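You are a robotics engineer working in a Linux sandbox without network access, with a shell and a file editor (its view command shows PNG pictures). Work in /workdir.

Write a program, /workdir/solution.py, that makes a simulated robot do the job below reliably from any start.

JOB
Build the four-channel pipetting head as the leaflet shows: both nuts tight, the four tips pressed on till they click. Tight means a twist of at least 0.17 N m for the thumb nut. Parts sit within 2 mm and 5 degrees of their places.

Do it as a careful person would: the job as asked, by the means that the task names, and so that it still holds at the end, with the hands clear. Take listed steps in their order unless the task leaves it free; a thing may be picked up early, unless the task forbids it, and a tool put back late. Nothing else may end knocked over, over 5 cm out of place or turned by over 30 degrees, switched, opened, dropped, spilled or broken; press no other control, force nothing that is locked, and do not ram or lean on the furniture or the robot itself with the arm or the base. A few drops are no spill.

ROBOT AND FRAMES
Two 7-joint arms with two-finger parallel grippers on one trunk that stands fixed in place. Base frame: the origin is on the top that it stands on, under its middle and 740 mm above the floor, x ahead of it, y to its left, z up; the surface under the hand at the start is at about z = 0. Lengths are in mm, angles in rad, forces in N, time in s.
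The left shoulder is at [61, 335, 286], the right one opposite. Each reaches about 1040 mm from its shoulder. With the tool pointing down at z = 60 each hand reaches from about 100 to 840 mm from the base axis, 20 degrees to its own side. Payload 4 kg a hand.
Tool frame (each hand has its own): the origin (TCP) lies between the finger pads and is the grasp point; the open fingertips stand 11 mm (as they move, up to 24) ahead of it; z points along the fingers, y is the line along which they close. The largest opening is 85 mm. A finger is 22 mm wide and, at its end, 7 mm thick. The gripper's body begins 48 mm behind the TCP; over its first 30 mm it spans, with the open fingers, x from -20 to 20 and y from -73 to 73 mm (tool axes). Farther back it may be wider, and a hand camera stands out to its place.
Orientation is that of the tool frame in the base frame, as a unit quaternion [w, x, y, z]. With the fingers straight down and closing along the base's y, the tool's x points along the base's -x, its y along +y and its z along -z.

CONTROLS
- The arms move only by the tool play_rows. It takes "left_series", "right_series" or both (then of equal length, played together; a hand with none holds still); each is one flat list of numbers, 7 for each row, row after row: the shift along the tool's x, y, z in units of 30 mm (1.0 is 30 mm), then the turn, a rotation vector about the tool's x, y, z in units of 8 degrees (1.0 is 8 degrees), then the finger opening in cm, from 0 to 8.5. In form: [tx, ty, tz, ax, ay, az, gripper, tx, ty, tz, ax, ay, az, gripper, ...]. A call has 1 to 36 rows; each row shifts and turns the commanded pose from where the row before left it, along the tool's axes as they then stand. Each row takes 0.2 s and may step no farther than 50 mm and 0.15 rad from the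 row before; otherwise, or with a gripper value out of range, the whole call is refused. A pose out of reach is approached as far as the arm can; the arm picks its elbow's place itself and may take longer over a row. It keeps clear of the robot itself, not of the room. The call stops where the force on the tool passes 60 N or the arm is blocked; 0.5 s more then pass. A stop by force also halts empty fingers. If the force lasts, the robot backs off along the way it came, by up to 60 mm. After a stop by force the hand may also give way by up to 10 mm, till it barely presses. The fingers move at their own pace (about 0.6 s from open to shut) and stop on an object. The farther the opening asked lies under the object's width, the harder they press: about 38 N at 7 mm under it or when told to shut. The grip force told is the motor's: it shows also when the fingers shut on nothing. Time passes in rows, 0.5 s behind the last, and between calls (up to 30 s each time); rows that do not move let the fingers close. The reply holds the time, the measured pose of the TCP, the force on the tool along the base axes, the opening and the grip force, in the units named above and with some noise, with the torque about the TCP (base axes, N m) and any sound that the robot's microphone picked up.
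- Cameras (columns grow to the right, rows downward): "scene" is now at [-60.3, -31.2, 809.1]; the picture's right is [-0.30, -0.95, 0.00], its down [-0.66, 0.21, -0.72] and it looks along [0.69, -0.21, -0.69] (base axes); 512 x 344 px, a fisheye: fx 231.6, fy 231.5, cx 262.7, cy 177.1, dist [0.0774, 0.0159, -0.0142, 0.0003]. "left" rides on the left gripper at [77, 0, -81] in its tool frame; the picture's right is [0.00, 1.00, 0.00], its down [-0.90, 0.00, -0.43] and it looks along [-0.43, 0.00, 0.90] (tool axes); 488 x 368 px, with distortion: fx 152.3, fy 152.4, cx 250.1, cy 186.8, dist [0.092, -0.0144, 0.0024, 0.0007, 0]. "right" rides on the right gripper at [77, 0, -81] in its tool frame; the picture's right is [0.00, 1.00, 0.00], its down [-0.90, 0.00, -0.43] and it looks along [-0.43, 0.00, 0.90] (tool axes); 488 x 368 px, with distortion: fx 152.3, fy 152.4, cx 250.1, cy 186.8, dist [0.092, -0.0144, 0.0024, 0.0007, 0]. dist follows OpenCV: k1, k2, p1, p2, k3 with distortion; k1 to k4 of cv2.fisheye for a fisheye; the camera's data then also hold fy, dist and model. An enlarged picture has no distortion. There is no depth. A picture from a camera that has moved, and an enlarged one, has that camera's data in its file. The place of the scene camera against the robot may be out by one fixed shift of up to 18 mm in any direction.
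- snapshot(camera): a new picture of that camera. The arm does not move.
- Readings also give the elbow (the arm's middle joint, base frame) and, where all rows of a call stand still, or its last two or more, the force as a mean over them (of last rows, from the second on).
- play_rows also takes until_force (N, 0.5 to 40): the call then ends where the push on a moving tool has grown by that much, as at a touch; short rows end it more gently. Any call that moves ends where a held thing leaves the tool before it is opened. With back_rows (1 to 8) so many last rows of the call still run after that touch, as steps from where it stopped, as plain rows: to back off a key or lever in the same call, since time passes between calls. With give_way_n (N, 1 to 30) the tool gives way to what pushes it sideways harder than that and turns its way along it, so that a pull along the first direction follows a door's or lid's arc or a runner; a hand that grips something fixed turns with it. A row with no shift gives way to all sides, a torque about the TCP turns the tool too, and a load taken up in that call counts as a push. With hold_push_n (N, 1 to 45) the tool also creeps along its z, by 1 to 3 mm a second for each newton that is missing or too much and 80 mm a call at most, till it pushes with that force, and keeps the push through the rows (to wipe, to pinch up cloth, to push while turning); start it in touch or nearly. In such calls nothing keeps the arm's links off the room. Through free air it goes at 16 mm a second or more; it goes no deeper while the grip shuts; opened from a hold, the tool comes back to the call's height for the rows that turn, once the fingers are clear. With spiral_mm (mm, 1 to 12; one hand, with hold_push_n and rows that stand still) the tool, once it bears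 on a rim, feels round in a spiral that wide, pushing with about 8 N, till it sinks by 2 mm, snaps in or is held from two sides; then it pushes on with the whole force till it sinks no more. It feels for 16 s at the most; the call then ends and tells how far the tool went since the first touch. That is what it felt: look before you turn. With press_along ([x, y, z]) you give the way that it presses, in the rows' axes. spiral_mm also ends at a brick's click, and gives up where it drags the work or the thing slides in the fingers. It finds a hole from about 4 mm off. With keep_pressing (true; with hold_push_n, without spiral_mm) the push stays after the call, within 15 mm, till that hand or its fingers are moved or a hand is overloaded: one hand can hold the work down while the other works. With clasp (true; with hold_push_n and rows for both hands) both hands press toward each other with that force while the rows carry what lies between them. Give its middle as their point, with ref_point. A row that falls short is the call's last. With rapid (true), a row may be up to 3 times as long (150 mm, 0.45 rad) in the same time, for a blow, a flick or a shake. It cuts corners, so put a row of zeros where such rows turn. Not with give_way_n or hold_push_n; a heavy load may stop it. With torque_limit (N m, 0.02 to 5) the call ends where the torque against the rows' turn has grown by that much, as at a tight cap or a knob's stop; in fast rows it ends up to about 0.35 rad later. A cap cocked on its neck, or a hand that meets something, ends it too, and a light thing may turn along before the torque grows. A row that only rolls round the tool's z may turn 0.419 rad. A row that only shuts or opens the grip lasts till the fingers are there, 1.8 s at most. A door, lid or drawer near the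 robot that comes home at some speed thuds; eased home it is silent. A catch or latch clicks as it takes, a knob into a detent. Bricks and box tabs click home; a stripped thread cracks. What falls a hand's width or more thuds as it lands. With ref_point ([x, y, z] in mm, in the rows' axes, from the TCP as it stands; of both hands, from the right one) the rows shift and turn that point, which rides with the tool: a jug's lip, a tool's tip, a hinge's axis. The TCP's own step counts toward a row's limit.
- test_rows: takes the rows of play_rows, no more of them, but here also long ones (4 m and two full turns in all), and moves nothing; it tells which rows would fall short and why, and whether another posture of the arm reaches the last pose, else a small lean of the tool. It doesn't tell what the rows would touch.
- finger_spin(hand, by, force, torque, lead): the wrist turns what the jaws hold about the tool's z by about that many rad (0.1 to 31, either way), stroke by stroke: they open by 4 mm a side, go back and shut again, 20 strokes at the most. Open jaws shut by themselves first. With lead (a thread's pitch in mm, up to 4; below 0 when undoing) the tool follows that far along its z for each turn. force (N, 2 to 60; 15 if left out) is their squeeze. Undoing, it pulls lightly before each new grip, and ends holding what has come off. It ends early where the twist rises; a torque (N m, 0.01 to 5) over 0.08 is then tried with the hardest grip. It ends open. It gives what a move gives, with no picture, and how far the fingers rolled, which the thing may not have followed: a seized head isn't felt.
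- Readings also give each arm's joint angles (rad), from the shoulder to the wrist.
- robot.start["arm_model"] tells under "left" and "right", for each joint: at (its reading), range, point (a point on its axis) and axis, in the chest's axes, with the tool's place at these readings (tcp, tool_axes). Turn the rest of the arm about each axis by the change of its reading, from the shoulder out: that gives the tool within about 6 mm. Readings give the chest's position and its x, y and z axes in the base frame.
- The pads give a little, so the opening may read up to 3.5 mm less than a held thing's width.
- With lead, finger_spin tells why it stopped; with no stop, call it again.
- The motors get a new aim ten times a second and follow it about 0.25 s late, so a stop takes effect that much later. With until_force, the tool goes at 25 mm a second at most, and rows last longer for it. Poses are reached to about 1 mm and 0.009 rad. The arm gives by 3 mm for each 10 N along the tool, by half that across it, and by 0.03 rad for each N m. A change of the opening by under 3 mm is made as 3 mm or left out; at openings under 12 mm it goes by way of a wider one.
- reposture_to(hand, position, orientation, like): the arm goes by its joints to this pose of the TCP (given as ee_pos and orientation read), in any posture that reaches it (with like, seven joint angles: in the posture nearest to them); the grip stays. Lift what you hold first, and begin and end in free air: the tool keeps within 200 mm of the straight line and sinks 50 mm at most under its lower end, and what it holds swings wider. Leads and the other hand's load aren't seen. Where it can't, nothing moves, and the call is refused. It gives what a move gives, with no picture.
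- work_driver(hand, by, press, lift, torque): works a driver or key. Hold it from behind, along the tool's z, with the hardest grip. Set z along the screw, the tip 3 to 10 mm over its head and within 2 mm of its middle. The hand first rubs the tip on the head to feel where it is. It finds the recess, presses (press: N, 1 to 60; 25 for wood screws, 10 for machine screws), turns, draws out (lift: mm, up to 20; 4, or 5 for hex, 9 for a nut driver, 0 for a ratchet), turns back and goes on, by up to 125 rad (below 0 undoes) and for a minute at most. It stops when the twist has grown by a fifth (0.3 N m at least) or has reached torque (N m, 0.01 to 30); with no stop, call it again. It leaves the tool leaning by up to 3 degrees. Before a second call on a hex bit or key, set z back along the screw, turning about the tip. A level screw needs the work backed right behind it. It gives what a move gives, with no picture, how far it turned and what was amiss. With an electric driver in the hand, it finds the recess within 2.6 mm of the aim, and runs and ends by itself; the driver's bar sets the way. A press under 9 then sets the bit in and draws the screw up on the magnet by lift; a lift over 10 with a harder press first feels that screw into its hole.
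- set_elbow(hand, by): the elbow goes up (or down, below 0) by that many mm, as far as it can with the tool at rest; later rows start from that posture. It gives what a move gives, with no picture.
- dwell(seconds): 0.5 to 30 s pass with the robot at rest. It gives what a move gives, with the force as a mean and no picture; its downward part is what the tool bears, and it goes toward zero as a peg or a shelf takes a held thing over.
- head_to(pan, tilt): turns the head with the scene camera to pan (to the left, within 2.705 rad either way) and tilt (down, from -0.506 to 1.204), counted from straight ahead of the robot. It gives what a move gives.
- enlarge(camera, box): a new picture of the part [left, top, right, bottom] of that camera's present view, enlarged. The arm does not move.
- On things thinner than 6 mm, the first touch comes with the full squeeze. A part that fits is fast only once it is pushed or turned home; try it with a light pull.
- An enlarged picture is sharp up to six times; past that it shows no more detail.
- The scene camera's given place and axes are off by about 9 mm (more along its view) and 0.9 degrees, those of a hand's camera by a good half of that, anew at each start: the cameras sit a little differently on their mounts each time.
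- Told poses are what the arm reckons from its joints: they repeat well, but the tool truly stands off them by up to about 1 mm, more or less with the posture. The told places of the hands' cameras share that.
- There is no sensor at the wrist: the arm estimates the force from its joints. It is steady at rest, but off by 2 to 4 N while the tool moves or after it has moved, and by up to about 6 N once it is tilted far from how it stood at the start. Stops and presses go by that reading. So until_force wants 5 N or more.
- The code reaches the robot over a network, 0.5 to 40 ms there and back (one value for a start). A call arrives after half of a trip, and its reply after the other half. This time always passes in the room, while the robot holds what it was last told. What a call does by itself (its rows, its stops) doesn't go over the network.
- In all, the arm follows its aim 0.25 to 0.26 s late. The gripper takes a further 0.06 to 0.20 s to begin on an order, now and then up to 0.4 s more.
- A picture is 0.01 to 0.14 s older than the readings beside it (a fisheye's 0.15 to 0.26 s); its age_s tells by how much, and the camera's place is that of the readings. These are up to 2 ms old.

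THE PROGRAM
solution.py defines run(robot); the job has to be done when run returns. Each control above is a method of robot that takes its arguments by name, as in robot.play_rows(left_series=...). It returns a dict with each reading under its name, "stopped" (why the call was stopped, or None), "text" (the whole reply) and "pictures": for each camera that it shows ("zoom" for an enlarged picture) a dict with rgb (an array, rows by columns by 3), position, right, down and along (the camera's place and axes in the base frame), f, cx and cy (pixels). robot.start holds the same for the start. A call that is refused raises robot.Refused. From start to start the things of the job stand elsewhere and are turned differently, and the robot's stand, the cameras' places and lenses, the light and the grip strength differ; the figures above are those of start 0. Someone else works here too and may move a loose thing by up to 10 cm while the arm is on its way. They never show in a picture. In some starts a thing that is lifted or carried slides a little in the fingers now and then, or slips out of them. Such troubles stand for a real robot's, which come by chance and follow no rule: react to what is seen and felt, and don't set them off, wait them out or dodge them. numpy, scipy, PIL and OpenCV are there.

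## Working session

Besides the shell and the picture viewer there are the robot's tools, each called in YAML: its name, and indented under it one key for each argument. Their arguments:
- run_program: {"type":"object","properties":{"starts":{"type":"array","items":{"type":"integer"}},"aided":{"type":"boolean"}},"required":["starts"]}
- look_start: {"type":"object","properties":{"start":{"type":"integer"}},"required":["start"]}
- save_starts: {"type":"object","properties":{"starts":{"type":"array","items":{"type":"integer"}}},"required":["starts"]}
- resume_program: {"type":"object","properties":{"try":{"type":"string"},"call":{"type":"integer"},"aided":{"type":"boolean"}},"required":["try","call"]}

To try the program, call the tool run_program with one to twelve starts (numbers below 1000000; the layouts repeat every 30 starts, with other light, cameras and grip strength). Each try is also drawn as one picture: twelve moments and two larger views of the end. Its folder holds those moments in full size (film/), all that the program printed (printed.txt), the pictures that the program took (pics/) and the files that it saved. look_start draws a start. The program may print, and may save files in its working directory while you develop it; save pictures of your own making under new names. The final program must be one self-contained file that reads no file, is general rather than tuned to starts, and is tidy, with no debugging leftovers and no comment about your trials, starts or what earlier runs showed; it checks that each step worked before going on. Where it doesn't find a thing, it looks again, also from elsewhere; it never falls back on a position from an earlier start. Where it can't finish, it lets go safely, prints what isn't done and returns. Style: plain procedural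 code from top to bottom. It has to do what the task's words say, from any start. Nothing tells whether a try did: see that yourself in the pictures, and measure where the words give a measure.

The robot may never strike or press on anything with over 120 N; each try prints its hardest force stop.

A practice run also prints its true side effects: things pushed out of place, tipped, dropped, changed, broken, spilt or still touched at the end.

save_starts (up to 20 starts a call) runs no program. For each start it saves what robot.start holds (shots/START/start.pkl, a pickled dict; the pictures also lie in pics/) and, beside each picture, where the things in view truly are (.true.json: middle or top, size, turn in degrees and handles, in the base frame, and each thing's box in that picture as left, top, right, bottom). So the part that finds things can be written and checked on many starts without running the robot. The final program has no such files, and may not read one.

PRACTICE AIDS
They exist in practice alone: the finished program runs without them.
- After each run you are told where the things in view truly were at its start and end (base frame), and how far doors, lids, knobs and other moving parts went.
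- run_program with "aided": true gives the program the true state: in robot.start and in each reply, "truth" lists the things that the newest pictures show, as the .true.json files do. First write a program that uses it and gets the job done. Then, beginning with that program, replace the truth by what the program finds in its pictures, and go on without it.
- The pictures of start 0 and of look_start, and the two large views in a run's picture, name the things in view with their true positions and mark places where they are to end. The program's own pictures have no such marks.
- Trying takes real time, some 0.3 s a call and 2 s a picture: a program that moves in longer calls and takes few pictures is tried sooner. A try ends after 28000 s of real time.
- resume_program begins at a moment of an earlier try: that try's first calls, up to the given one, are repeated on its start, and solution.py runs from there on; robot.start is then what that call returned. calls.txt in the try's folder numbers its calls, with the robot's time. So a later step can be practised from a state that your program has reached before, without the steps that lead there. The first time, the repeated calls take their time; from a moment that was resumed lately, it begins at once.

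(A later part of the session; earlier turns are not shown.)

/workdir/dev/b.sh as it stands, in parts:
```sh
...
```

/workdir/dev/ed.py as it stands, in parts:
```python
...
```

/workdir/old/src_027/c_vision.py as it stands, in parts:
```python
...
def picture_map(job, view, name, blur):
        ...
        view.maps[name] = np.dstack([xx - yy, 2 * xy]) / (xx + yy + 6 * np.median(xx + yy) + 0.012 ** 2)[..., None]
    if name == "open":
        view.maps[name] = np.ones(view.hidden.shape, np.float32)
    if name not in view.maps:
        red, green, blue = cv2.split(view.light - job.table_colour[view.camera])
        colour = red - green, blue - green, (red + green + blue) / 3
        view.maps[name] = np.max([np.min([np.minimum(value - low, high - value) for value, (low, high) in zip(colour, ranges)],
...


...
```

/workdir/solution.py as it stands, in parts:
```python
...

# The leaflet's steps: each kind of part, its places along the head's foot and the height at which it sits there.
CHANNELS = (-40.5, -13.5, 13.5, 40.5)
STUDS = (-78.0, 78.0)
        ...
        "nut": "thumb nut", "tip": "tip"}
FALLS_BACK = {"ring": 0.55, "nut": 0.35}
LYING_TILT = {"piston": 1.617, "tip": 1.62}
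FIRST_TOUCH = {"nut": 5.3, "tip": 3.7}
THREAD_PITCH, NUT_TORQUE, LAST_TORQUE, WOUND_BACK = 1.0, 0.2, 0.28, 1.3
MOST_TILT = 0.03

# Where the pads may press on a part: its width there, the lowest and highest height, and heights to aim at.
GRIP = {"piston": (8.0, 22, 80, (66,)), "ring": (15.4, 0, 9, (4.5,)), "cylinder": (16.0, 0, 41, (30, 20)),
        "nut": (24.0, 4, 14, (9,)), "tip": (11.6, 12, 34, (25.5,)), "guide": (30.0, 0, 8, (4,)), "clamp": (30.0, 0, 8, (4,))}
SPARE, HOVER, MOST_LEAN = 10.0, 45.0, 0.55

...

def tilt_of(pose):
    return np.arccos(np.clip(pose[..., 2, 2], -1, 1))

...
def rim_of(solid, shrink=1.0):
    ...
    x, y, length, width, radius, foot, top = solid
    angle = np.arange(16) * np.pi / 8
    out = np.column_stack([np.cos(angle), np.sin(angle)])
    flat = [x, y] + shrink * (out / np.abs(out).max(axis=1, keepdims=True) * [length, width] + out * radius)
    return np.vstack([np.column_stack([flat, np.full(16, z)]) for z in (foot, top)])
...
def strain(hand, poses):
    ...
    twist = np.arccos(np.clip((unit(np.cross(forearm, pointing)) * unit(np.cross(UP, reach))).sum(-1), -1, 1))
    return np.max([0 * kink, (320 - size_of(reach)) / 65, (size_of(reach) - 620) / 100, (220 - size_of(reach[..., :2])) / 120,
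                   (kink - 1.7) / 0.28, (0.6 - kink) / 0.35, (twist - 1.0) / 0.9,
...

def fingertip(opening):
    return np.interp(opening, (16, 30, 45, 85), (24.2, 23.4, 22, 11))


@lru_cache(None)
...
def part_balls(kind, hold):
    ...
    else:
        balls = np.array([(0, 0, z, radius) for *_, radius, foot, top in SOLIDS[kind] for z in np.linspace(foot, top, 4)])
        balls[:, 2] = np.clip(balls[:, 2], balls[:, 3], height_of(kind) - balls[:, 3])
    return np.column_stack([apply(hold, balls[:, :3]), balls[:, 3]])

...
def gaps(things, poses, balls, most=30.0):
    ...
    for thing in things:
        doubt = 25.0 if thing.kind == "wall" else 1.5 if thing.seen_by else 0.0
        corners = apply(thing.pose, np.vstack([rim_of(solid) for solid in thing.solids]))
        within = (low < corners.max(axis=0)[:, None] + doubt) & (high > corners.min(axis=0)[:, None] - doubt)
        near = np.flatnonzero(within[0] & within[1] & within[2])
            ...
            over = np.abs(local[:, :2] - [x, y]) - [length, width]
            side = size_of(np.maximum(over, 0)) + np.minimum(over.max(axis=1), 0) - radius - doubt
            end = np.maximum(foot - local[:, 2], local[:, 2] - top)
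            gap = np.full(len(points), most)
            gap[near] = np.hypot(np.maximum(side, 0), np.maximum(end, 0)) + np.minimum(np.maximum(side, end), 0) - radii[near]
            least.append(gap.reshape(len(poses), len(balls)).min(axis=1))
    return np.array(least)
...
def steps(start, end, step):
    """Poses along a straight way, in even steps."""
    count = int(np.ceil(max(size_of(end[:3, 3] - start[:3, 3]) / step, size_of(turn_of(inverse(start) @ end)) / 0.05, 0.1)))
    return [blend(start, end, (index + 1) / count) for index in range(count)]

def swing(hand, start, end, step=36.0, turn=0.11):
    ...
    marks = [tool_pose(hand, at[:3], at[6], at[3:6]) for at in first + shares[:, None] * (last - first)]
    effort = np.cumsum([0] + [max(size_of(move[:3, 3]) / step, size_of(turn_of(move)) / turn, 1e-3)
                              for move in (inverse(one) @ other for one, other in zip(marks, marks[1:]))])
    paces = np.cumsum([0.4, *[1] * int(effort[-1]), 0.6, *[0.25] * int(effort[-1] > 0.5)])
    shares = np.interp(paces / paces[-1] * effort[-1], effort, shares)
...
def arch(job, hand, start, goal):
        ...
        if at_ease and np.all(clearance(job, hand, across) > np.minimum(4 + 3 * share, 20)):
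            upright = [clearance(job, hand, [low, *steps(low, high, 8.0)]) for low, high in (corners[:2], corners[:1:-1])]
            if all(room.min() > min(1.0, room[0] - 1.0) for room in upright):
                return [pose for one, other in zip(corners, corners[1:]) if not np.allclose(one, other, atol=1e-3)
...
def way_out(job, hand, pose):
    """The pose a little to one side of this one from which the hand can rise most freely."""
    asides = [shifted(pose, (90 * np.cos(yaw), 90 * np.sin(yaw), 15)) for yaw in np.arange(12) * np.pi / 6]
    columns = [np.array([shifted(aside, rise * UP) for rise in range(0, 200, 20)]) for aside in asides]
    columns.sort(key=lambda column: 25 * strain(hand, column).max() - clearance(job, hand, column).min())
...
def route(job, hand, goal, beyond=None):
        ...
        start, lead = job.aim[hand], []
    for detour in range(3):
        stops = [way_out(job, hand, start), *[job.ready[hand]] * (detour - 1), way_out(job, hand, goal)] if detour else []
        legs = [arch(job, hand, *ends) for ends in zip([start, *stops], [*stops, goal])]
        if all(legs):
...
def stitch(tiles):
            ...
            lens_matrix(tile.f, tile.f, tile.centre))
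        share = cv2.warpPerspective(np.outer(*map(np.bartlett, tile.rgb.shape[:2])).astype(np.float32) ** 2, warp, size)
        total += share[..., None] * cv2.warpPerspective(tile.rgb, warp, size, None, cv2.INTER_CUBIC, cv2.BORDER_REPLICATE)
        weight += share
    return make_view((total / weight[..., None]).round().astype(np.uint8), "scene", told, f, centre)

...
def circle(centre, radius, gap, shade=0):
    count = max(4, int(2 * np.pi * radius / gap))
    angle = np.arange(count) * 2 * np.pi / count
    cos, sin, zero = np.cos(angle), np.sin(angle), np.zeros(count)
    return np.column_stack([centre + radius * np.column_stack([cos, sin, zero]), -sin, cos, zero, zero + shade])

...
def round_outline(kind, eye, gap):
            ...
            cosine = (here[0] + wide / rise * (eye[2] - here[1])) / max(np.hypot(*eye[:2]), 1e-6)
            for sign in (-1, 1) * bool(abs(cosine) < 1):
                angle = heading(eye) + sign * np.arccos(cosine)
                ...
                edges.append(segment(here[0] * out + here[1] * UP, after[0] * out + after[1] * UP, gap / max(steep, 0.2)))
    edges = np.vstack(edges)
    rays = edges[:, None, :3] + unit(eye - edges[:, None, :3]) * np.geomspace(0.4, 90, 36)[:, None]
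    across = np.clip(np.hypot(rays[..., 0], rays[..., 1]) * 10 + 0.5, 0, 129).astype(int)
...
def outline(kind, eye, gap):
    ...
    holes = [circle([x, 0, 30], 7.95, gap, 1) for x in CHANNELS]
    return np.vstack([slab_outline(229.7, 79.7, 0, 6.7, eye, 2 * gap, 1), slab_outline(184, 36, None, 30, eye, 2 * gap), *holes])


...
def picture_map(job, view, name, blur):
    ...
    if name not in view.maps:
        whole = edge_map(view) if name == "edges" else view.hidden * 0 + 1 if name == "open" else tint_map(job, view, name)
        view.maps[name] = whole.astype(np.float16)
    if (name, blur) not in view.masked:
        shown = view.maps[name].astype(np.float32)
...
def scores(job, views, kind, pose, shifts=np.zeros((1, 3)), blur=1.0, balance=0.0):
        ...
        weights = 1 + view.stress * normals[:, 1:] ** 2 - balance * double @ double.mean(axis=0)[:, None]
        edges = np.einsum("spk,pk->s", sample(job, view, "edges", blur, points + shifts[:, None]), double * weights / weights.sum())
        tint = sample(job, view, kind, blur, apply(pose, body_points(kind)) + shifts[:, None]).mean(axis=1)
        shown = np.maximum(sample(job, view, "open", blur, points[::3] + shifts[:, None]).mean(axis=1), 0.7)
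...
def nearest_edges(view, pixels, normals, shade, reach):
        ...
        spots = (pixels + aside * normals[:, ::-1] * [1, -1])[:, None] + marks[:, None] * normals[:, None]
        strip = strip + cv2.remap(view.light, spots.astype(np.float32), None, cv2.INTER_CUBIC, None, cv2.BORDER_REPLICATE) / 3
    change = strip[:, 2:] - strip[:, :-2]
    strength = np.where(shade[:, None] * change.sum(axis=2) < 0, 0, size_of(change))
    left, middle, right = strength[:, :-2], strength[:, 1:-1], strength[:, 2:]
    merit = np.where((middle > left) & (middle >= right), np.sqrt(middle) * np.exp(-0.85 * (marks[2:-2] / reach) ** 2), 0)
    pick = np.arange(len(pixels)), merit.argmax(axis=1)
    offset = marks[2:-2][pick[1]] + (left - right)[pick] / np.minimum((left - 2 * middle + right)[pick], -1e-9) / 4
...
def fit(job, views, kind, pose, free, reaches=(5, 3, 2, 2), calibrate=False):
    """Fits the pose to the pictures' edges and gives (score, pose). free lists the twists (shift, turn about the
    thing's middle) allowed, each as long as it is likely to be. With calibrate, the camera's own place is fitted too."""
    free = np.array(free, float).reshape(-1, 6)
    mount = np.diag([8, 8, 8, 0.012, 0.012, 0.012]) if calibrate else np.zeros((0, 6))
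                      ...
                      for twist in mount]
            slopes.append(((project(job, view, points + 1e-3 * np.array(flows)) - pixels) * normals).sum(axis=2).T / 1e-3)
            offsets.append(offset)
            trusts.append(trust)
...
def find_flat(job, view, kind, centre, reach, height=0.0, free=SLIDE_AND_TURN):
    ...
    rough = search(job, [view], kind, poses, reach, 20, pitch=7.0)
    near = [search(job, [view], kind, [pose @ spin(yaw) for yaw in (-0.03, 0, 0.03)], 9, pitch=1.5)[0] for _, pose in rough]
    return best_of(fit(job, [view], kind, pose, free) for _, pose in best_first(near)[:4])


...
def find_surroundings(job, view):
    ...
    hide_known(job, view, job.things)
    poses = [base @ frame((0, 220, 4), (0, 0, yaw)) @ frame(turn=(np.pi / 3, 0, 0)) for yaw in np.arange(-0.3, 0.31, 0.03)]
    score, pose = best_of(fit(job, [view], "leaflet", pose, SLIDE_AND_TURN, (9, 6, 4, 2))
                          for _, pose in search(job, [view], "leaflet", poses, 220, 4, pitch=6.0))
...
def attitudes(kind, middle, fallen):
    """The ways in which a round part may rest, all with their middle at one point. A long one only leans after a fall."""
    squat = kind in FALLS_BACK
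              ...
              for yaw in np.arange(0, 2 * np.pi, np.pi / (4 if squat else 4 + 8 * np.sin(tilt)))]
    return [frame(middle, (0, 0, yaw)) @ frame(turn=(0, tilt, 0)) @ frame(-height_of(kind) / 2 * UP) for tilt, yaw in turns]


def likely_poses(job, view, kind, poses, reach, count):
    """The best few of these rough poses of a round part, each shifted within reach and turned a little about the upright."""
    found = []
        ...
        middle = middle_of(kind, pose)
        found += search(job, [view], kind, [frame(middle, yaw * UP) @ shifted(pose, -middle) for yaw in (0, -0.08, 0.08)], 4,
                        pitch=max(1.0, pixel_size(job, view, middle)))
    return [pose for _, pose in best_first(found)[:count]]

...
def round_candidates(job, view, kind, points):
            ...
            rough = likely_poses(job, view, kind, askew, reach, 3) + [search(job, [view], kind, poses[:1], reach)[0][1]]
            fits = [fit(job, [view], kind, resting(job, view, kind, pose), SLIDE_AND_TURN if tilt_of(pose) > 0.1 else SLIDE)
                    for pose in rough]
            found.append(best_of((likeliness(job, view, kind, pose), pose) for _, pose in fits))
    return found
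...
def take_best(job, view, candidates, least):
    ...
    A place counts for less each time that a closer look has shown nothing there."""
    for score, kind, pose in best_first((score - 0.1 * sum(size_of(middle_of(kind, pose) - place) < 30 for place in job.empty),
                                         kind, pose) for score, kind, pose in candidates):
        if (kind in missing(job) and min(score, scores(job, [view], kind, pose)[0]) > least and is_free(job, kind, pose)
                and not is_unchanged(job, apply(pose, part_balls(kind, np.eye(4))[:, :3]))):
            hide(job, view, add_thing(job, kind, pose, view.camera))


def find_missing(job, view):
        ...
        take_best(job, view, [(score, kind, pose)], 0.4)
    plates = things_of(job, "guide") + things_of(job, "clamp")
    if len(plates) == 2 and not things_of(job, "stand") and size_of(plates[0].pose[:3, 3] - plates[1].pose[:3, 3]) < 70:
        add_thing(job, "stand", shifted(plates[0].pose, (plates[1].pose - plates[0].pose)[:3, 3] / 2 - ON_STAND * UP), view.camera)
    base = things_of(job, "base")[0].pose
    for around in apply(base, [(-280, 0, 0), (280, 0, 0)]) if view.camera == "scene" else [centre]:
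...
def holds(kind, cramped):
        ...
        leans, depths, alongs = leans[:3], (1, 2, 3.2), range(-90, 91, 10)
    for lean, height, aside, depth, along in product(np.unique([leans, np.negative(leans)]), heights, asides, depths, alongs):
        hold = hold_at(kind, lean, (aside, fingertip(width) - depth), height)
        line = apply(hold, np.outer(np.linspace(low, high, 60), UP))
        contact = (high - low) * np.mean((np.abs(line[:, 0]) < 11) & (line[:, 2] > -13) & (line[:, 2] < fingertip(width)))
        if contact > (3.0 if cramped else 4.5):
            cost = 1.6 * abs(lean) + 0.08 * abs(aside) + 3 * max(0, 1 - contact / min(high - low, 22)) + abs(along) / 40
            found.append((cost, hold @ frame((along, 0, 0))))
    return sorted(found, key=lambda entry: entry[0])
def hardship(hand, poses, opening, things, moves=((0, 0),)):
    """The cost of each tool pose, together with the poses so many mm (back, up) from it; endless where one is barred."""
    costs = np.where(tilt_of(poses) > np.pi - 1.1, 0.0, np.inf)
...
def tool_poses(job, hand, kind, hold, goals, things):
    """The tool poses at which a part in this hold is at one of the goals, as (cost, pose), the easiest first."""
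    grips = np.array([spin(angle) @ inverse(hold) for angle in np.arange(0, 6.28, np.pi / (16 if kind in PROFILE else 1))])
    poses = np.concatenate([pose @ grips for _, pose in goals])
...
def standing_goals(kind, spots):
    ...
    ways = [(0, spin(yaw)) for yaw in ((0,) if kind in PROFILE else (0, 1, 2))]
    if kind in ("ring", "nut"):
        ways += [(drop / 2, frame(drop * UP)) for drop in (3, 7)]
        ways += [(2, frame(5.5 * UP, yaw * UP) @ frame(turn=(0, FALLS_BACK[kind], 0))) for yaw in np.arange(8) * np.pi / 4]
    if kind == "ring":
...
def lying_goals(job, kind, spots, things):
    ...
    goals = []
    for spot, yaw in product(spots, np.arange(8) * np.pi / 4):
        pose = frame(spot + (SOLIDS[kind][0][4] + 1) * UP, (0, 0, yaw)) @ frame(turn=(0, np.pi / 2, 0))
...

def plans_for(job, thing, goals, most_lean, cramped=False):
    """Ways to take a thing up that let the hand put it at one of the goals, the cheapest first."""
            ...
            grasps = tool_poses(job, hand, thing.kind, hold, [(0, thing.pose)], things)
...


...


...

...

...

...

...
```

```bash
cd /workdir && cat > /tmp/tidy1.py <<'EOF'
exec(open('dev/ed.py').read())
# ---- head
sub(A, '''        "nut": (24.0, 4, 14, (9,)), "tip": (11.6, 12, 34, (25.5,)), "guide": (30.0, 0, 8, (4,)), "clamp": (30.0, 0, 8, (4,))}''',
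'''        "nut": (24.0, 4, 14, (9,)), "tip": (11.6, 12, 34, (25.5,)), "guide": (30.0, 0, 8, (4,)),
        "clamp": (30.0, 0, 8, (4,))}''')
sub(A, '''FALLS_BACK = {"ring": 0.55, "nut": 0.35}
LYING_TILT = {"piston": 1.617, "tip": 1.62}
FIRST_TOUCH = {"nut": 5.3, "tip": 3.7}
THREAD_PITCH, NUT_TORQUE, LAST_TORQUE, WOUND_BACK = 1.0, 0.2, 0.28, 1.3
MOST_TILT = 0.03
''', '''FALLS_BACK = {"ring": 0.55, "nut": 0.35}  # The squat parts, and a tilt from which they fall back onto their foot.
LYING_TILT = {"piston": 1.617, "tip": 1.62}
FIRST_TOUCH = {"nut": 5.3, "tip": 3.7}  # How far over their seats these stay till they are turned or pressed home.
THREAD_PITCH, NUT_TORQUE, LAST_TORQUE, WOUND_BACK = 1.0, 0.2, 0.28, 1.3
MOST_TILT = 0.03
''')
sub(A, '''# The leaflet's steps: each kind of part, its places along the head's foot and the height at which it sits there.
''', '''# The leaflet's steps: each kind of part, its places along the head's foot, the height at which it sits there and
# the height at which it enters its place.
''')
sub(A, '''def tilt_of(pose):''', '''def toward(yaw):
    return np.array([np.cos(yaw), np.sin(yaw), 0.0])


def all_round(count):
    """So many angles, spread evenly over a full turn."""
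    return np.arange(count) * 2 * np.pi / count


def tilt_of(pose):''')
sub(A, '''    angle = np.arange(16) * np.pi / 8
    out = np.column_stack([np.cos(angle), np.sin(angle)])
''', '''    out = np.array([toward(yaw)[:2] for yaw in all_round(16)])
''')
# ---- motion
between(B, '    return np.max([0 * kink', '\n\n\ndef fingertip', '''    span, level_span, roll = size_of(reach), size_of(reach[..., :2]), np.abs(roll_of(hand, poses))
    return np.max([np.zeros_like(span), (320 - span) / 65, (span - 620) / 100, (220 - level_span) / 120,
                   (kink - 1.7) / 0.28, (0.6 - kink) / 0.35, (twist - 1.0) / 0.9, roll - 1.7], axis=0)''')
sub(B, '''        balls = np.array([(0, 0, z, radius) for *_, radius, foot, top in SOLIDS[kind] for z in np.linspace(foot, top, 4)])
''', '''        balls = np.array([(0, 0, z, radius) for *_, radius, foot, top in SOLIDS[kind]
                          for z in np.linspace(foot, top, 4)])
''')
sub(B, '''        doubt = 25.0 if thing.kind''', '''        margin = 25.0 if thing.kind''')
sub(B, '''corners.max(axis=0)[:, None] + doubt) & (high > corners.min(axis=0)[:, None] - doubt)''', '''corners.max(axis=0)[:, None] + margin) & (high > corners.min(axis=0)[:, None] - margin)''')
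sub(B, '''- radius - doubt
''', '''- radius - margin
''')
sub(B, '''            gap = np.full(len(points), most)
            gap[near] = np.hypot(np.maximum(side, 0), np.maximum(end, 0)) + np.minimum(np.maximum(side, end), 0) - radii[near]
''', '''            outside, inside = np.hypot(np.maximum(side, 0), np.maximum(end, 0)), np.minimum(np.maximum(side, end), 0)
            gap = np.full(len(points), most)
            gap[near] = outside + inside - radii[near]
''')
sub(B, '''    count = int(np.ceil(max(size_of(end[:3, 3] - start[:3, 3]) / step, size_of(turn_of(inverse(start) @ end)) / 0.05, 0.1)))
''', '''    whole = inverse(start) @ end
    count = int(np.ceil(max(size_of(whole[:3, 3]) / step, size_of(turn_of(whole)) / 0.05, 0.1)))
''')
sub(B, '''    effort = np.cumsum([0] + [max(size_of(move[:3, 3]) / step, size_of(turn_of(move)) / turn, 1e-3)
                              for move in (inverse(one) @ other for one, other in zip(marks, marks[1:]))])
''', '''    legs = [inverse(one) @ other for one, other in zip(marks, marks[1:])]
    effort = np.cumsum([0] + [max(size_of(leg[:3, 3]) / step, size_of(turn_of(leg)) / turn, 1e-3) for leg in legs])
''')
sub(B, '''            upright = [clearance(job, hand, [low, *steps(low, high, 8.0)]) for low, high in (corners[:2], corners[:1:-1])]
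''', '''            ends = (start, corners[1]), (goal, corners[2])
            upright = [clearance(job, hand, [low, *steps(low, high, 8.0)]) for low, high in ends]
''')
sub(B, '''    asides = [shifted(pose, (90 * np.cos(yaw), 90 * np.sin(yaw), 15)) for yaw in np.arange(12) * np.pi / 6]
''', '''    asides = [shifted(pose, 90 * toward(yaw) + 15 * UP) for yaw in all_round(12)]
''')
sub(B, '''    for detour in range(3):
        stops = [way_out(job, hand, start), *[job.ready[hand]] * (detour - 1), way_out(job, hand, goal)] if detour else []
''', '''    for detour in (None, [], [job.ready[hand]]):
        stops = [] if detour is None else [way_out(job, hand, start), *detour, way_out(job, hand, goal)]
''')
# ---- vision
sub(C, '''        share = cv2.warpPerspective(np.outer(*map(np.bartlett, tile.rgb.shape[:2])).astype(np.float32) ** 2, warp, size)
        total += share[..., None] * cv2.warpPerspective(tile.rgb, warp, size, None, cv2.INTER_CUBIC, cv2.BORDER_REPLICATE)
''', '''        share = cv2.warpPerspective(np.outer(*map(np.bartlett, tile.rgb.shape[:2])).astype(np.float32) ** 2, warp, size)
        warped = cv2.warpPerspective(tile.rgb, warp, size, None, cv2.INTER_CUBIC, cv2.BORDER_REPLICATE)
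        total += share[..., None] * warped
''')
sub(C, '''    count = max(4, int(2 * np.pi * radius / gap))
    angle = np.arange(count) * 2 * np.pi / count
    cos, sin, zero = np.cos(angle), np.sin(angle), np.zeros(count)
''', '''    angle = all_round(max(4, int(2 * np.pi * radius / gap)))
    cos, sin, zero = np.cos(angle), np.sin(angle), np.zeros_like(angle)
''')
between(C, '            for sign in (-1, 1) * bool(abs(cosine) < 1):', '    edges = np.vstack(edges)\n    rays', '''            spacing = gap / max(size_of(unit(eye - here[1] * UP)[:2]), 0.2)
            for sign in (-1, 1) if abs(cosine) < 1 else ():
                out = toward(heading(eye) + sign * np.arccos(cosine))
                edges.append(segment(here[0] * out + here[1] * UP, after[0] * out + after[1] * UP, spacing))
''')
sub(C, '''    return np.vstack([slab_outline(229.7, 79.7, 0, 6.7, eye, 2 * gap, 1), slab_outline(184, 36, None, 30, eye, 2 * gap), *holes])
''', '''    plate, block = slab_outline(229.7, 79.7, 0, 6.7, eye, 2 * gap, 1), slab_outline(184, 36, None, 30, eye, 2 * gap)
    return np.vstack([plate, block, *holes])
''')
sub(C, '''        whole = edge_map(view) if name == "edges" else view.hidden * 0 + 1 if name == "open" else tint_map(job, view, name)
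        view.maps[name] = whole.astype(np.float16)
''', '''        if name == "open":
            view.maps[name] = np.ones_like(view.hidden)
        else:
            view.maps[name] = (edge_map(view) if name == "edges" else tint_map(job, view, name)).astype(np.float16)
''')
sub(C, '''        edges = np.einsum("spk,pk->s", sample(job, view, "edges", blur, points + shifts[:, None]), double * weights / weights.sum())
''', '''        seen = sample(job, view, "edges", blur, points + shifts[:, None])
        edges = np.einsum("spk,pk->s", seen, double * weights / weights.sum())
''')
sub(C, '''        strip = strip + cv2.remap(view.light, spots.astype(np.float32), None, cv2.INTER_CUBIC, None, cv2.BORDER_REPLICATE) / 3
''', '''        strip += cv2.remap(view.light, spots.astype(np.float32), None, cv2.INTER_CUBIC, None, cv2.BORDER_REPLICATE) / 3
''')
sub(C, '''    merit = np.where((middle > left) & (middle >= right), np.sqrt(middle) * np.exp(-0.85 * (marks[2:-2] / reach) ** 2), 0)
''', '''    nearness = np.exp(-0.85 * (marks[2:-2] / reach) ** 2)
    merit = np.where((middle > left) & (middle >= right), np.sqrt(middle) * nearness, 0)
''')
sub(C, '''    thing's middle) allowed, each as long as it is likely to be. With calibrate, the camera's own place is fitted too."""
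''', '''    thing's middle) allowed, each as long as it is likely to be. With calibrate, the camera's place is fitted too."""
''')
sub(C, '''            slopes.append(((project(job, view, points + 1e-3 * np.array(flows)) - pixels) * normals).sum(axis=2).T / 1e-3)
''', '''            moved = project(job, view, points + 1e-3 * np.array(flows))
            slopes.append(((moved - pixels) * normals).sum(axis=2).T / 1e-3)
''')
# ---- survey
sub(D, '''    near = [search(job, [view], kind, [pose @ spin(yaw) for yaw in (-0.03, 0, 0.03)], 9, pitch=1.5)[0] for _, pose in rough]
''', '''    near = [search(job, [view], kind, [pose @ spin(yaw) for yaw in (-0.03, 0, 0.03)], 9, pitch=1.5)[0]
            for _, pose in rough]
''')
sub(D, '''    poses = [base @ frame((0, 220, 4), (0, 0, yaw)) @ frame(turn=(np.pi / 3, 0, 0)) for yaw in np.arange(-0.3, 0.31, 0.03)]
''', '''    leaning = frame(turn=(np.pi / 3, 0, 0))
    poses = [base @ frame((0, 220, 4), yaw * UP) @ leaning for yaw in np.arange(-0.3, 0.31, 0.03)]
''')
sub(D, '''    """The ways in which a round part may rest, all with their middle at one point. A long one only leans after a fall."""''',
'''    """The ways in which a round part may rest with its middle at a point. A long one only leans after a fall."""''')
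sub(D, '''    return [frame(middle, (0, 0, yaw)) @ frame(turn=(0, tilt, 0)) @ frame(-height_of(kind) / 2 * UP) for tilt, yaw in turns]
''', '''    to_foot = frame(-height_of(kind) / 2 * UP)
    return [frame(middle, yaw * UP) @ frame(turn=(0, tilt, 0)) @ to_foot for tilt, yaw in turns]
''')
sub(D, '''    """The best few of these rough poses of a round part, each shifted within reach and turned a little about the upright."""''',
'''    """The best few of these rough poses of a round part, each shifted within reach and turned a little."""''')
sub(D, '''        found += search(job, [view], kind, [frame(middle, yaw * UP) @ shifted(pose, -middle) for yaw in (0, -0.08, 0.08)], 4,
                        pitch=max(1.0, pixel_size(job, view, middle)))
''', '''        turned = [frame(middle, yaw * UP) @ shifted(pose, -middle) for yaw in (0, -0.08, 0.08)]
        found += search(job, [view], kind, turned, 4, pitch=max(1.0, pixel_size(job, view, middle)))
''')
sub(D, '''            fits = [fit(job, [view], kind, resting(job, view, kind, pose), SLIDE_AND_TURN if tilt_of(pose) > 0.1 else SLIDE)
                    for pose in rough]
''', '''            rough = [resting(job, view, kind, pose) for pose in rough]
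            fits = [fit(job, [view], kind, pose, SLIDE_AND_TURN if tilt_of(pose) > 0.1 else SLIDE) for pose in rough]
''')
sub(D, '''    for score, kind, pose in best_first((score - 0.1 * sum(size_of(middle_of(kind, pose) - place) < 30 for place in job.empty),
                                         kind, pose) for score, kind, pose in candidates):
        if (kind in missing(job) and min(score, scores(job, [view], kind, pose)[0]) > least and is_free(job, kind, pose)
                and not is_unchanged(job, apply(pose, part_balls(kind, np.eye(4))[:, :3]))):
            hide(job, view, add_thing(job, kind, pose, view.camera))
''', '''    weighed = [(score - 0.1 * sum(size_of(middle_of(kind, pose) - place) < 30 for place in job.empty), kind, pose)
               for score, kind, pose in candidates]
    for score, kind, pose in best_first(weighed):
        if kind in missing(job) and min(score, scores(job, [view], kind, pose)[0]) > least:
            if is_free(job, kind, pose) and not is_unchanged(job, part_balls(kind, pose)[:, :3]):
                hide(job, view, add_thing(job, kind, pose, view.camera))
''')
sub(D, '''    plates = things_of(job, "guide") + things_of(job, "clamp")
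    if len(plates) == 2 and not things_of(job, "stand") and size_of(plates[0].pose[:3, 3] - plates[1].pose[:3, 3]) < 70:
        add_thing(job, "stand", shifted(plates[0].pose, (plates[1].pose - plates[0].pose)[:3, 3] / 2 - ON_STAND * UP), view.camera)
''', '''    for guide, clamp in product(things_of(job, "guide"), things_of(job, "clamp")):
        apart = (clamp.pose - guide.pose)[:3, 3]
        if size_of(apart) < 70 and not things_of(job, "stand"):
            add_thing(job, "stand", shifted(guide.pose, apart / 2 - ON_STAND * UP), view.camera)
''')
# ---- plan
sub(E_, '''    for lean, height, aside, depth, along in product(np.unique([leans, np.negative(leans)]), heights, asides, depths, alongs):
''', '''    leans = np.unique([leans, np.negative(leans)])
    for lean, height, aside, depth, along in product(leans, heights, asides, depths, alongs):
''')
sub(E_, '''        line = apply(hold, np.outer(np.linspace(low, high, 60), UP))
        contact = (high - low) * np.mean((np.abs(line[:, 0]) < 11) & (line[:, 2] > -13) & (line[:, 2] < fingertip(width)))
        if contact > (3.0 if cramped else 4.5):
            cost = 1.6 * abs(lean) + 0.08 * abs(aside) + 3 * max(0, 1 - contact / min(high - low, 22)) + abs(along) / 40
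''', '''        x, _, z = apply(hold, np.outer(np.linspace(low, high, 60), UP)).T
        contact = (high - low) * np.mean((np.abs(x) < 11) & (z > -13) & (z < fingertip(width)))
        if contact > (3.0 if cramped else 4.5):
            looseness = max(0, 1 - contact / min(high - low, 22))
            cost = 1.6 * abs(lean) + 0.08 * abs(aside) + 3 * looseness + abs(along) / 40
''')
sub(E_, '''    """The cost of each tool pose, together with the poses so many mm (back, up) from it; endless where one is barred."""''',
'''    """The cost of each tool pose and the poses so many mm (back, up) from it; endless where one is barred."""''')
sub(E_, '''for angle in np.arange(0, 6.28, np.pi / (16 if kind in PROFILE else 1))])''', '''for angle in all_round(32 if kind in PROFILE else 2)])''')
sub(E_, '''        ways += [(2, frame(5.5 * UP, yaw * UP) @ frame(turn=(0, FALLS_BACK[kind], 0))) for yaw in np.arange(8) * np.pi / 4]''',
'''        ways += [(2, frame(5.5 * UP, yaw * UP) @ frame(turn=(0, FALLS_BACK[kind], 0))) for yaw in all_round(8)]''')
sub(E_, '''    if kind in ("ring", "nut"):
        ways +=''', '''    if kind in FALLS_BACK:
        ways +=''')
sub(E_, '''product(spots, np.arange(8) * np.pi / 4)''', '''product(spots, all_round(8))''')
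sub(E_, '''def plans_for(job''', '''def is_barred(job, hand, pose):
    """Whether a grasp much like this one has already gone wrong."""
    return any(np.abs((pose - barred)[:3] / [1, 1, 1, 60]).max() < 0.3 for barred in job.barred[hand])


def plans_for(job''')
sub(E_, '''            grasps = [(cost, pose) for cost, pose in grasps
                      if not any(np.abs((pose - barred)[:3] / [1, 1, 1, 60]).max() < 0.3 for barred in job.barred[hand])]
''', '''            grasps = [(cost, pose) for cost, pose in grasps if not is_barred(job, hand, pose)]
''')
sub(E_, '''    """Straight to its seat, if one is given and that can be done; else to stand it on a free spot, or to lay it there."""''',
'''    """Straight to its seat, if one is given and that can be done; else to stand or lay it on a free spot."""''')
sub(E_, '''    ways = [-UP] + [(slant * np.cos(yaw), slant * np.sin(yaw), -1) for slant in (0.3, 0.7) for yaw in np.arange(8) * np.pi / 4]
''', '''    ways = [-UP] + [slant * toward(yaw) - UP for slant in (0.3, 0.7) for yaw in all_round(8)]
''')
sub(E_, '''        sight = np.column_stack([eye + np.outer(np.linspace(0, distance - 100, 11), UP), np.linspace(5, distance / 7, 11)])
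''', '''        sight = np.linspace((*eye, 5), (*(eye + (distance - 100) * UP), distance / 7), 11)
''')
sub(E_, '''        costs += 2 * (gaps(job.things, poses, sight).min(axis=0) < 0) + size_of(poses[:, :3, 3] - job.aim[hand][:3, 3]) / 700
''', '''        costs += 2 * (gaps(job.things, poses, sight).min(axis=0) < 0)
        costs += size_of(poses[:, :3, 3] - job.aim[hand][:3, 3]) / 700
''')
between(E_, 'def pushes(job, thing):', None, '''def push_starts(job, thing, point, yaw):
    """The poses in which the shut fingers stand behind a part, to push this point of it in one direction."""
    behind = point - np.outer(np.arange(10, 130, 2), toward(yaw))
    behind = behind[np.argmax(room_at([thing], behind) > 16)]
    behind[2] = max(lowest_point(thing.kind, thing.pose)[2], point[2] - 7, support_under(job, point)) + 2.5
    return np.array([frame(behind + 11 * abs(lean) * UP, (yaw + turn) * UP) @ frame(turn=(0, np.pi + lean, 0))
                     @ frame(-fingertip(0) * UP) for turn in all_round(4) for lean in (0, -0.25, 0.25, -0.6, 0.6)])


def pushes(job, thing):
    """Ways to slide a part toward more room with the shut fingers, as (cost, hand, start, shift), the best first."""
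    kind, others, found = thing.kind, [other for other in job.things if other is not thing], []
    firm = [other for other in others if other.kind not in FALLS_BACK or not other.seen_by]
    on_the_table = [other for other in others if other.kind != "table"]
    axis = thing.pose[:3, 2 if kind in PROFILE else 0]
    end = 0 if kind in FALLS_BACK else 0.4 * height_of(kind) if kind in PROFILE else 70
    for along, yaw in product({-end, 0, end}, heading(axis) + all_round(16)):
        point, way = middle_of(kind, thing.pose) + along * axis, toward(yaw)
        slid = np.array([shifted(thing.pose, length * way + 2 * UP) for length in range(0, 70, 5)])
        gap = gaps(firm, slid, part_balls(kind, np.eye(4))).min(axis=0)
        longest = 5 * np.argmin([*(gap[1:] > min(-2, gap[0] - 1)), False])
        starts = push_starts(job, thing, point, yaw)
        for hand, length in product(HANDS, {longest, min(longest, 25)}) if longest >= 15 else ():
            room, shift = room_at(on_the_table, [point + length * way + 6 * UP], 100.0)[0], (length + 7) * way
            costs = hardship(hand, starts, 0.0, job.things, ((0, 0), (0, 20), (0, HOVER)))
            costs += 3 * (along != 0) - room / 10
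            for share in (0.25, 0.5, 0.75, 1) if np.isfinite(costs).any() else ():
                costs += hardship(hand, shifted(starts, share * shift), 0.0, others, ((0, 0), (0, 25))) / 4
            found += [(cost, hand, start, shift) for cost, start in zip(costs, starts) if np.isfinite(cost)]
    return sorted(found, key=lambda push: push[0])


''')
# ---- handle
sub(F, '''    return [search(job, [view], kind, [thing.pose], 12)[0][1], *likely_poses(job, view, kind, poses, 26 if fallen else 12, 4)]
''', '''    as_noted = search(job, [view], kind, [thing.pose], 12)[0][1]
    return [as_noted, *likely_poses(job, view, kind, poses, 26 if fallen else 12, 4)]
''')
sub(F, '''        rough, free = search(job, views, kind, poses, 16, 6, axes=[z], pitch=0.7), twists([x, 0.5 * y, 3 * z], [0.1 * y])
''', '''        rough = search(job, views, kind, poses, 16, 6, axes=[z], pitch=0.7)
        free = twists([x, 0.5 * y, 3 * z], [0.1 * y])
''')
sub(F, '''        pose = shifted(goal, radius * np.array([np.cos(angle), np.sin(angle), 0])) @ inverse(held.hold)
''', '''        pose = shifted(goal, radius * toward(angle)) @ inverse(held.hold)
''')
sub(F, '''        starts = {hand: tool_pose(hand, apply(job.base[hand], (place, 0, nut.pose[2, 3] + 28)), WOUND_BACK) for hand in HANDS}
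''', '''        over_nut = place, 0, nut.pose[2, 3] + 28
        starts = {hand: tool_pose(hand, apply(job.base[hand], over_nut), WOUND_BACK) for hand in HANDS}
''')
between(F, '''    free = [[*np.cross(turn, middle_of("tip"''', '\n\n\ndef ease_upright', '''    about_the_foot = [[*np.cross(turn, middle_of("tip", np.eye(4))), *turn] for turn in 0.05 * np.eye(3)[:2]]
    for seat in [seat_of(base, "tip", place) for place in CHANNELS]:
        leans = [seat @ frame(turn=(x, y, 0)) for x, y in product(np.arange(-0.12, 0.121, 0.015), repeat=2)]
        rough = best_of((scores(job, views, "tip", lean, blur=2.0)[0], lean) for lean in leans)[1]
        pose = fit(job, views, "tip", rough, about_the_foot + twists(1.5 * np.eye(3)))[1]
        if tilt_of(pose) > MOST_TILT:
            found.append((seat, pose))
    return found''')
sub(F, '''        turns = heading(lean) + np.linspace(0, 6 * np.pi, 32)
        radii = np.linspace(6, 0, 32)
        play(job, hand, [shifted(upright, (r * np.cos(turn), r * np.sin(turn), 0)) for r, turn in zip(radii, turns)], 2)
''', '''        spiral = np.linspace((6, heading(lean)), (0, heading(lean) + 6 * np.pi), 32)
        play(job, hand, [shifted(upright, radius * toward(yaw)) for radius, yaw in spiral], 2)
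''')
sub(F, '''    hand = min(HANDS, key=lambda hand: strain(hand, tool_pose(hand, apply(job.base[hand], 250 * UP), 0)) + is_parked(job, hand) / 2)
''', '''    overhead = {hand: tool_pose(hand, apply(job.base[hand], 250 * UP), 0) for hand in HANDS}
    hand = min(HANDS, key=lambda hand: strain(hand, overhead[hand]) + is_parked(job, hand) / 2)
''')
# ---- run
between(G, 'def begin(robot):', '    job.aim = {hand', '''def begin(robot):
    """The state of the job, which all steps share."""
    job = SimpleNamespace(
        robot=robot, reading=robot.start, lens=dict(robot.start["pictures"]),
        things=[], held=None, base={},  # What is on the table, what is in a hand, where each hand has the head's foot.
        opening=dict.fromkeys(HANDS, 30.0), parking={}, ready={}, raised_at=None,
        correction={camera: np.eye(4) for camera in (*HANDS, "scene")}, table_colour={},
        first_overview=None, unchanged=None, lost_at=None,
        barred={hand: [] for hand in HANDS}, empty=[])  # Grasps that went wrong, places where nothing was.
''')
sub(G, '''    poses = [frame((*base[:2, 3], z), (0, 0, heading(base[:2, 0]) + yaw)) for yaw in (-0.03, 0, 0.03) for z in (-12, 0, 12)]
''', '''    poses = [frame((*base[:2, 3], z), (heading(base[:2, 0]) + yaw) * UP)
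             for yaw in (-0.03, 0, 0.03) for z in (-12, 0, 12)]
''')
sub(G, '''    """A stand-in for an overview in which only that is open which is the same as in the first one, and was empty then."""''',
'''    """A stand-in for an overview, open only where it is the same as the first one and that showed nothing."""''')
sub(G, '''    """Sets aside one of the loose parts that keep the planner from finding a way at a thing. Tells whether there was one."""''',
'''    """Sets aside a loose part that keeps the planner from finding a way at a thing. Tells whether there was one."""''')
sub(G, '''    near = [(size_of(other.pose[:2, 3] - middle[:2]), other) for kind in PLACES for other in loose(job, kind)]
    near = [other for distance, other in sorted(near, key=lambda entry: entry[0]) if distance < 150 and other is not thing]
''', '''    others = [other for kind in PLACES for other in loose(job, kind) if other is not thing]
    others.sort(key=lambda other: size_of(other.pose[:2, 3] - middle[:2]))
    near = [other for other in others if size_of(other.pose[:2, 3] - middle[:2]) < 150]
''')
EOF
python3 /tmp/tidy1.py && dev/b.sh src/*.py && python3 dev/undef.py; awk 'length>120 {print FILENAME":"FNR": "$0}' src/*.py; python3 -m pyflakes solution.py 2>&1 | head; grep -n 'np.cos\|np.pi / [0-9]' solution.py | cut -c1-170; cat dev/e10.py; cat dev/off.py
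```

```text
unused ['run']
python3.13: No module named pyflakes
148:    return np.array([np.cos(yaw), np.sin(yaw), 0.0])
235:    slope = np.arccos(reach[..., 2] / span) + np.arctan2(UPPER_ARM * np.sin(bend), FOREARM + UPPER_ARM * np.cos(bend))
236:    return reach, unit(reach * [1, 1, 0]) * np.sin(slope)[..., None] + UP * np.cos(slope)[..., None]
647:    cos, sin, zero = np.cos(angle), np.sin(angle), np.zeros_like(angle)
910:    leaning = frame(turn=(np.pi / 3, 0, 0))
917:    for turn in (0, np.pi / 2, -np.pi / 2):
929:    turns += [(LYING_TILT.get(kind, np.pi / 2), yaw)
980:        return scores(job, [view], kind, pose, balance=1.0)[0] - 0.05 * (abs(tilt_of(pose) - np.pi / 2) > 0.2)
1149:        pose = frame(spot + (SOLIDS[kind][0][4] + 1) * UP, (0, 0, yaw)) @ frame(turn=(0, np.pi / 2, 0))
1478:    offsets = [(0, 0), (0, 0)] + [(ring * step, turn * np.pi / 3 + ring / 2) for ring in (1, 2) for turn in range(6)]
# re-run locate on all loc dumps, compare with truth
exec(open('dev/off.py').read())
NM={'piston':'piston','ring':'seal ring','cylinder':'cylinder','guide':'guide plate','clamp':'clamp plate','tip':'pipette tip','nut':'thumb nut'}
for p in sorted(glob.glob(sys.argv[1])):
    job,D=undump(p); th=D['thing']
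    if th.kind not in sys.argv[2].split(','): continue
    s,pose=locate(job,D['views'],th); m=middle_of(th.kind,pose)
    c=[m-t['centre'] for t in D['truth'] if t['name']==NM[th.kind]]; c=[e for e in c if size_of(e)<15]
    print(p[5:16],p[-11:-8],th.kind,'%.2f'%s,pose[:3,3],'tilt %.2f'%tilt_of(pose),c[0] if c else '')
# offline harness
import glob,pickle,sys,time,os
for f in sorted(glob.glob('/workdir/src/*.py')): exec(compile(open(f).read(),f,'exec'))
np.set_printoptions(precision=2,suppress=True,linewidth=200)
def overlay(job,view,items,scale=1.0,gamma=.7):
    im=cv2.resize((255*(view.rgb/255.)**gamma).astype('u1'),None,fx=scale,fy=scale,interpolation=cv2.INTER_CUBIC)
    for kind,pose in items:
        if kind in ('table','robot','stand'): continue
        P=placed_outline(job,view,kind,pose,4)[0]
        for u,v in (project(job,view,P)+.5)*scale-.5:
            if 0<=u<im.shape[1]-1 and 0<=v<im.shape[0]-1: im[int(v):int(v)+2,int(u):int(u)+2]=(255,0,255)
    return im
def load(n):
    L=pickle.load(open(glob.glob(f'/workdir/runs/01[56]_start{n}/survey.pkl')[0],'rb'))
    job=SimpleNamespace(reading=L['reading'],things=[],correction={c:np.eye(4) for c in ('scene','left','right')},table_colour={},aim={},opening={h:40 for h in HANDS},held=None)
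    view=stitch([make_view(t['rgb'],'scene',told_pose(t),t['f'],(t['cx'],t['cy'])) for t in L['tiles']])
    note_table_colour(job,[view])
    add_thing(job,'table',np.eye(4));add_thing(job,'robot',np.eye(4))
    return L,job,view
def undump(path):
    D=pickle.load(open(glob.glob(path)[0],'rb')); job=SimpleNamespace(**{**dict(first_overview=None,unchanged=None,empty=[]),**D['job']},reading=D['reading'])
    for v in D.get('views',[]): v.light=make_view(v.rgb,v.camera,v.told,v.f,v.centre).light; v.stress=getattr(v,'stress',0.)
    return job,D
```

```bash
cd /workdir && cat > dev/eq.py <<'EOF'
# compare two source trees on dumps
import glob,pickle,sys,time,copy,numpy as np
from types import SimpleNamespace
def ns(d):
    g={}
    for f in sorted(glob.glob(d+'/*.py')): exec(compile(open(f).read(),f,'exec'),g)
    return SimpleNamespace(**g)
O,N=ns(sys.argv[1]),ns('/workdir/src')
def undump(M,path):
    D=pickle.load(open(path,'rb')); job=SimpleNamespace(**{**dict(first_overview=None,unchanged=None,empty=[],raised_at=None),**D['job']},reading=D['reading'])
    for v in D.get('views',[]): v.light=M.make_view(v.rgb,v.camera,v.told,v.f,v.centre).light; v.stress=getattr(v,'stress',0.)
    return job,D
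def both(name,path,f):
    r=[]
    for M in (O,N):
        job,D=undump(M,path); r.append(np.array(f(M,job,D),float).ravel())
    print(name,path[5:],r[0].shape,r[1].shape,np.abs(r[0]-r[1]).max() if r[0].shape==r[1].shape and len(r[0]) else '-',flush=True)
def loc(M,job,D): s,p=M.locate(job,D['views'],D['thing']); return [s,*p.ravel()]
def own(job,D): return min(job.things,key=lambda t:np.abs(t.pose-D['thing'].pose).sum()+1e3*(t.kind!=D['thing'].kind))
def plan(M,job,D):
    p=M.best_plan(job,own(job,D),None); return [p.cost,*p.grasp.ravel()] if p else []
def push(M,job,D): return [[c,*s.ravel(),*sh] for c,h,s,sh in M.pushes(job,own(job,D))[:5]]
def fm(M,job,D):
    M.strike_off(job,D['views'][0]); M.find_missing(job,D['views'][0]); return [t.pose for t in job.things]
def held(M,job,D):
    r=M.slid_hold(job,D['views'],True); return [0] if r is None else r
def rt(M,job,D):
    M.__dict__; h=D['views'][0].camera
    p=M.arch(job,h,job.aim[h],job.ready[h]); return [*(p or []),M.way_out(job,h,job.aim[h])]
L=sorted(glob.glob('runs/031_start23/dbg/*_loc.pkl'))
for p in L[::4]: both('loc',p,loc); both('route',p,rt)
for p in L[5:12:3]: both('plan',p,plan)
both('push',L[6],push)
for p in sorted(glob.glob('runs/031_start23/dbg/*_ovw.pkl'))[:1]: both('ovw',p,fm)
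for p in sorted(glob.glob('runs/031_start23/dbg/*_held.pkl'))[::7]: both('held',p,held)
EOF
time timeout 550 python3 dev/eq.py old/src_031
```

```text
loc 031_start23/dbg/005_loc.pkl (17,) (17,) 0.0
route 031_start23/dbg/005_loc.pkl (288,) (288,) 0.0
loc 031_start23/dbg/017_loc.pkl (17,) (17,) 0.0
route 031_start23/dbg/017_loc.pkl (240,) (240,) 0.0
loc 031_start23/dbg/029_loc.pkl (17,) (17,) 0.0
route 031_start23/dbg/029_loc.pkl (288,) (288,) 0.0
loc 031_start23/dbg/040_loc.pkl (17,) (17,) 0.0
route 031_start23/dbg/040_loc.pkl (400,) (400,) 0.0
loc 031_start23/dbg/052_loc.pkl (17,) (17,) 0.0
route 031_start23/dbg/052_loc.pkl (256,) (256,) 0.0
loc 031_start23/dbg/064_loc.pkl (17,) (17,) 0.0
route 031_start23/dbg/064_loc.pkl (384,) (384,) 0.0
plan 031_start23/dbg/020_loc.pkl (17,) (17,) 0.0
plan 031_start23/dbg/029_loc.pkl (17,) (17,) 0.0
plan 031_start23/dbg/037_loc.pkl (17,) (17,) 0.0
push 031_start23/dbg/023_loc.pkl (100,) (100,) 0.0
ovw 031_start23/dbg/003_ovw.pkl (448,) (448,) 0.0
held 031_start23/dbg/006_held.pkl (1,) (1,) 0.0
held 031_start23/dbg/027_held.pkl (1,) (1,) 0.0
held 031_start23/dbg/050_held.pkl (1,) (1,) 0.0
real	1m8.984s
user	1m9.860s
sys	0m0.516s
```

```bash
cd /workdir && dev/b.sh src/*.py dev/z_log.py && python3 dev/undef.py && cp -r src old/src_032
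```

```text
unused ['run']
```

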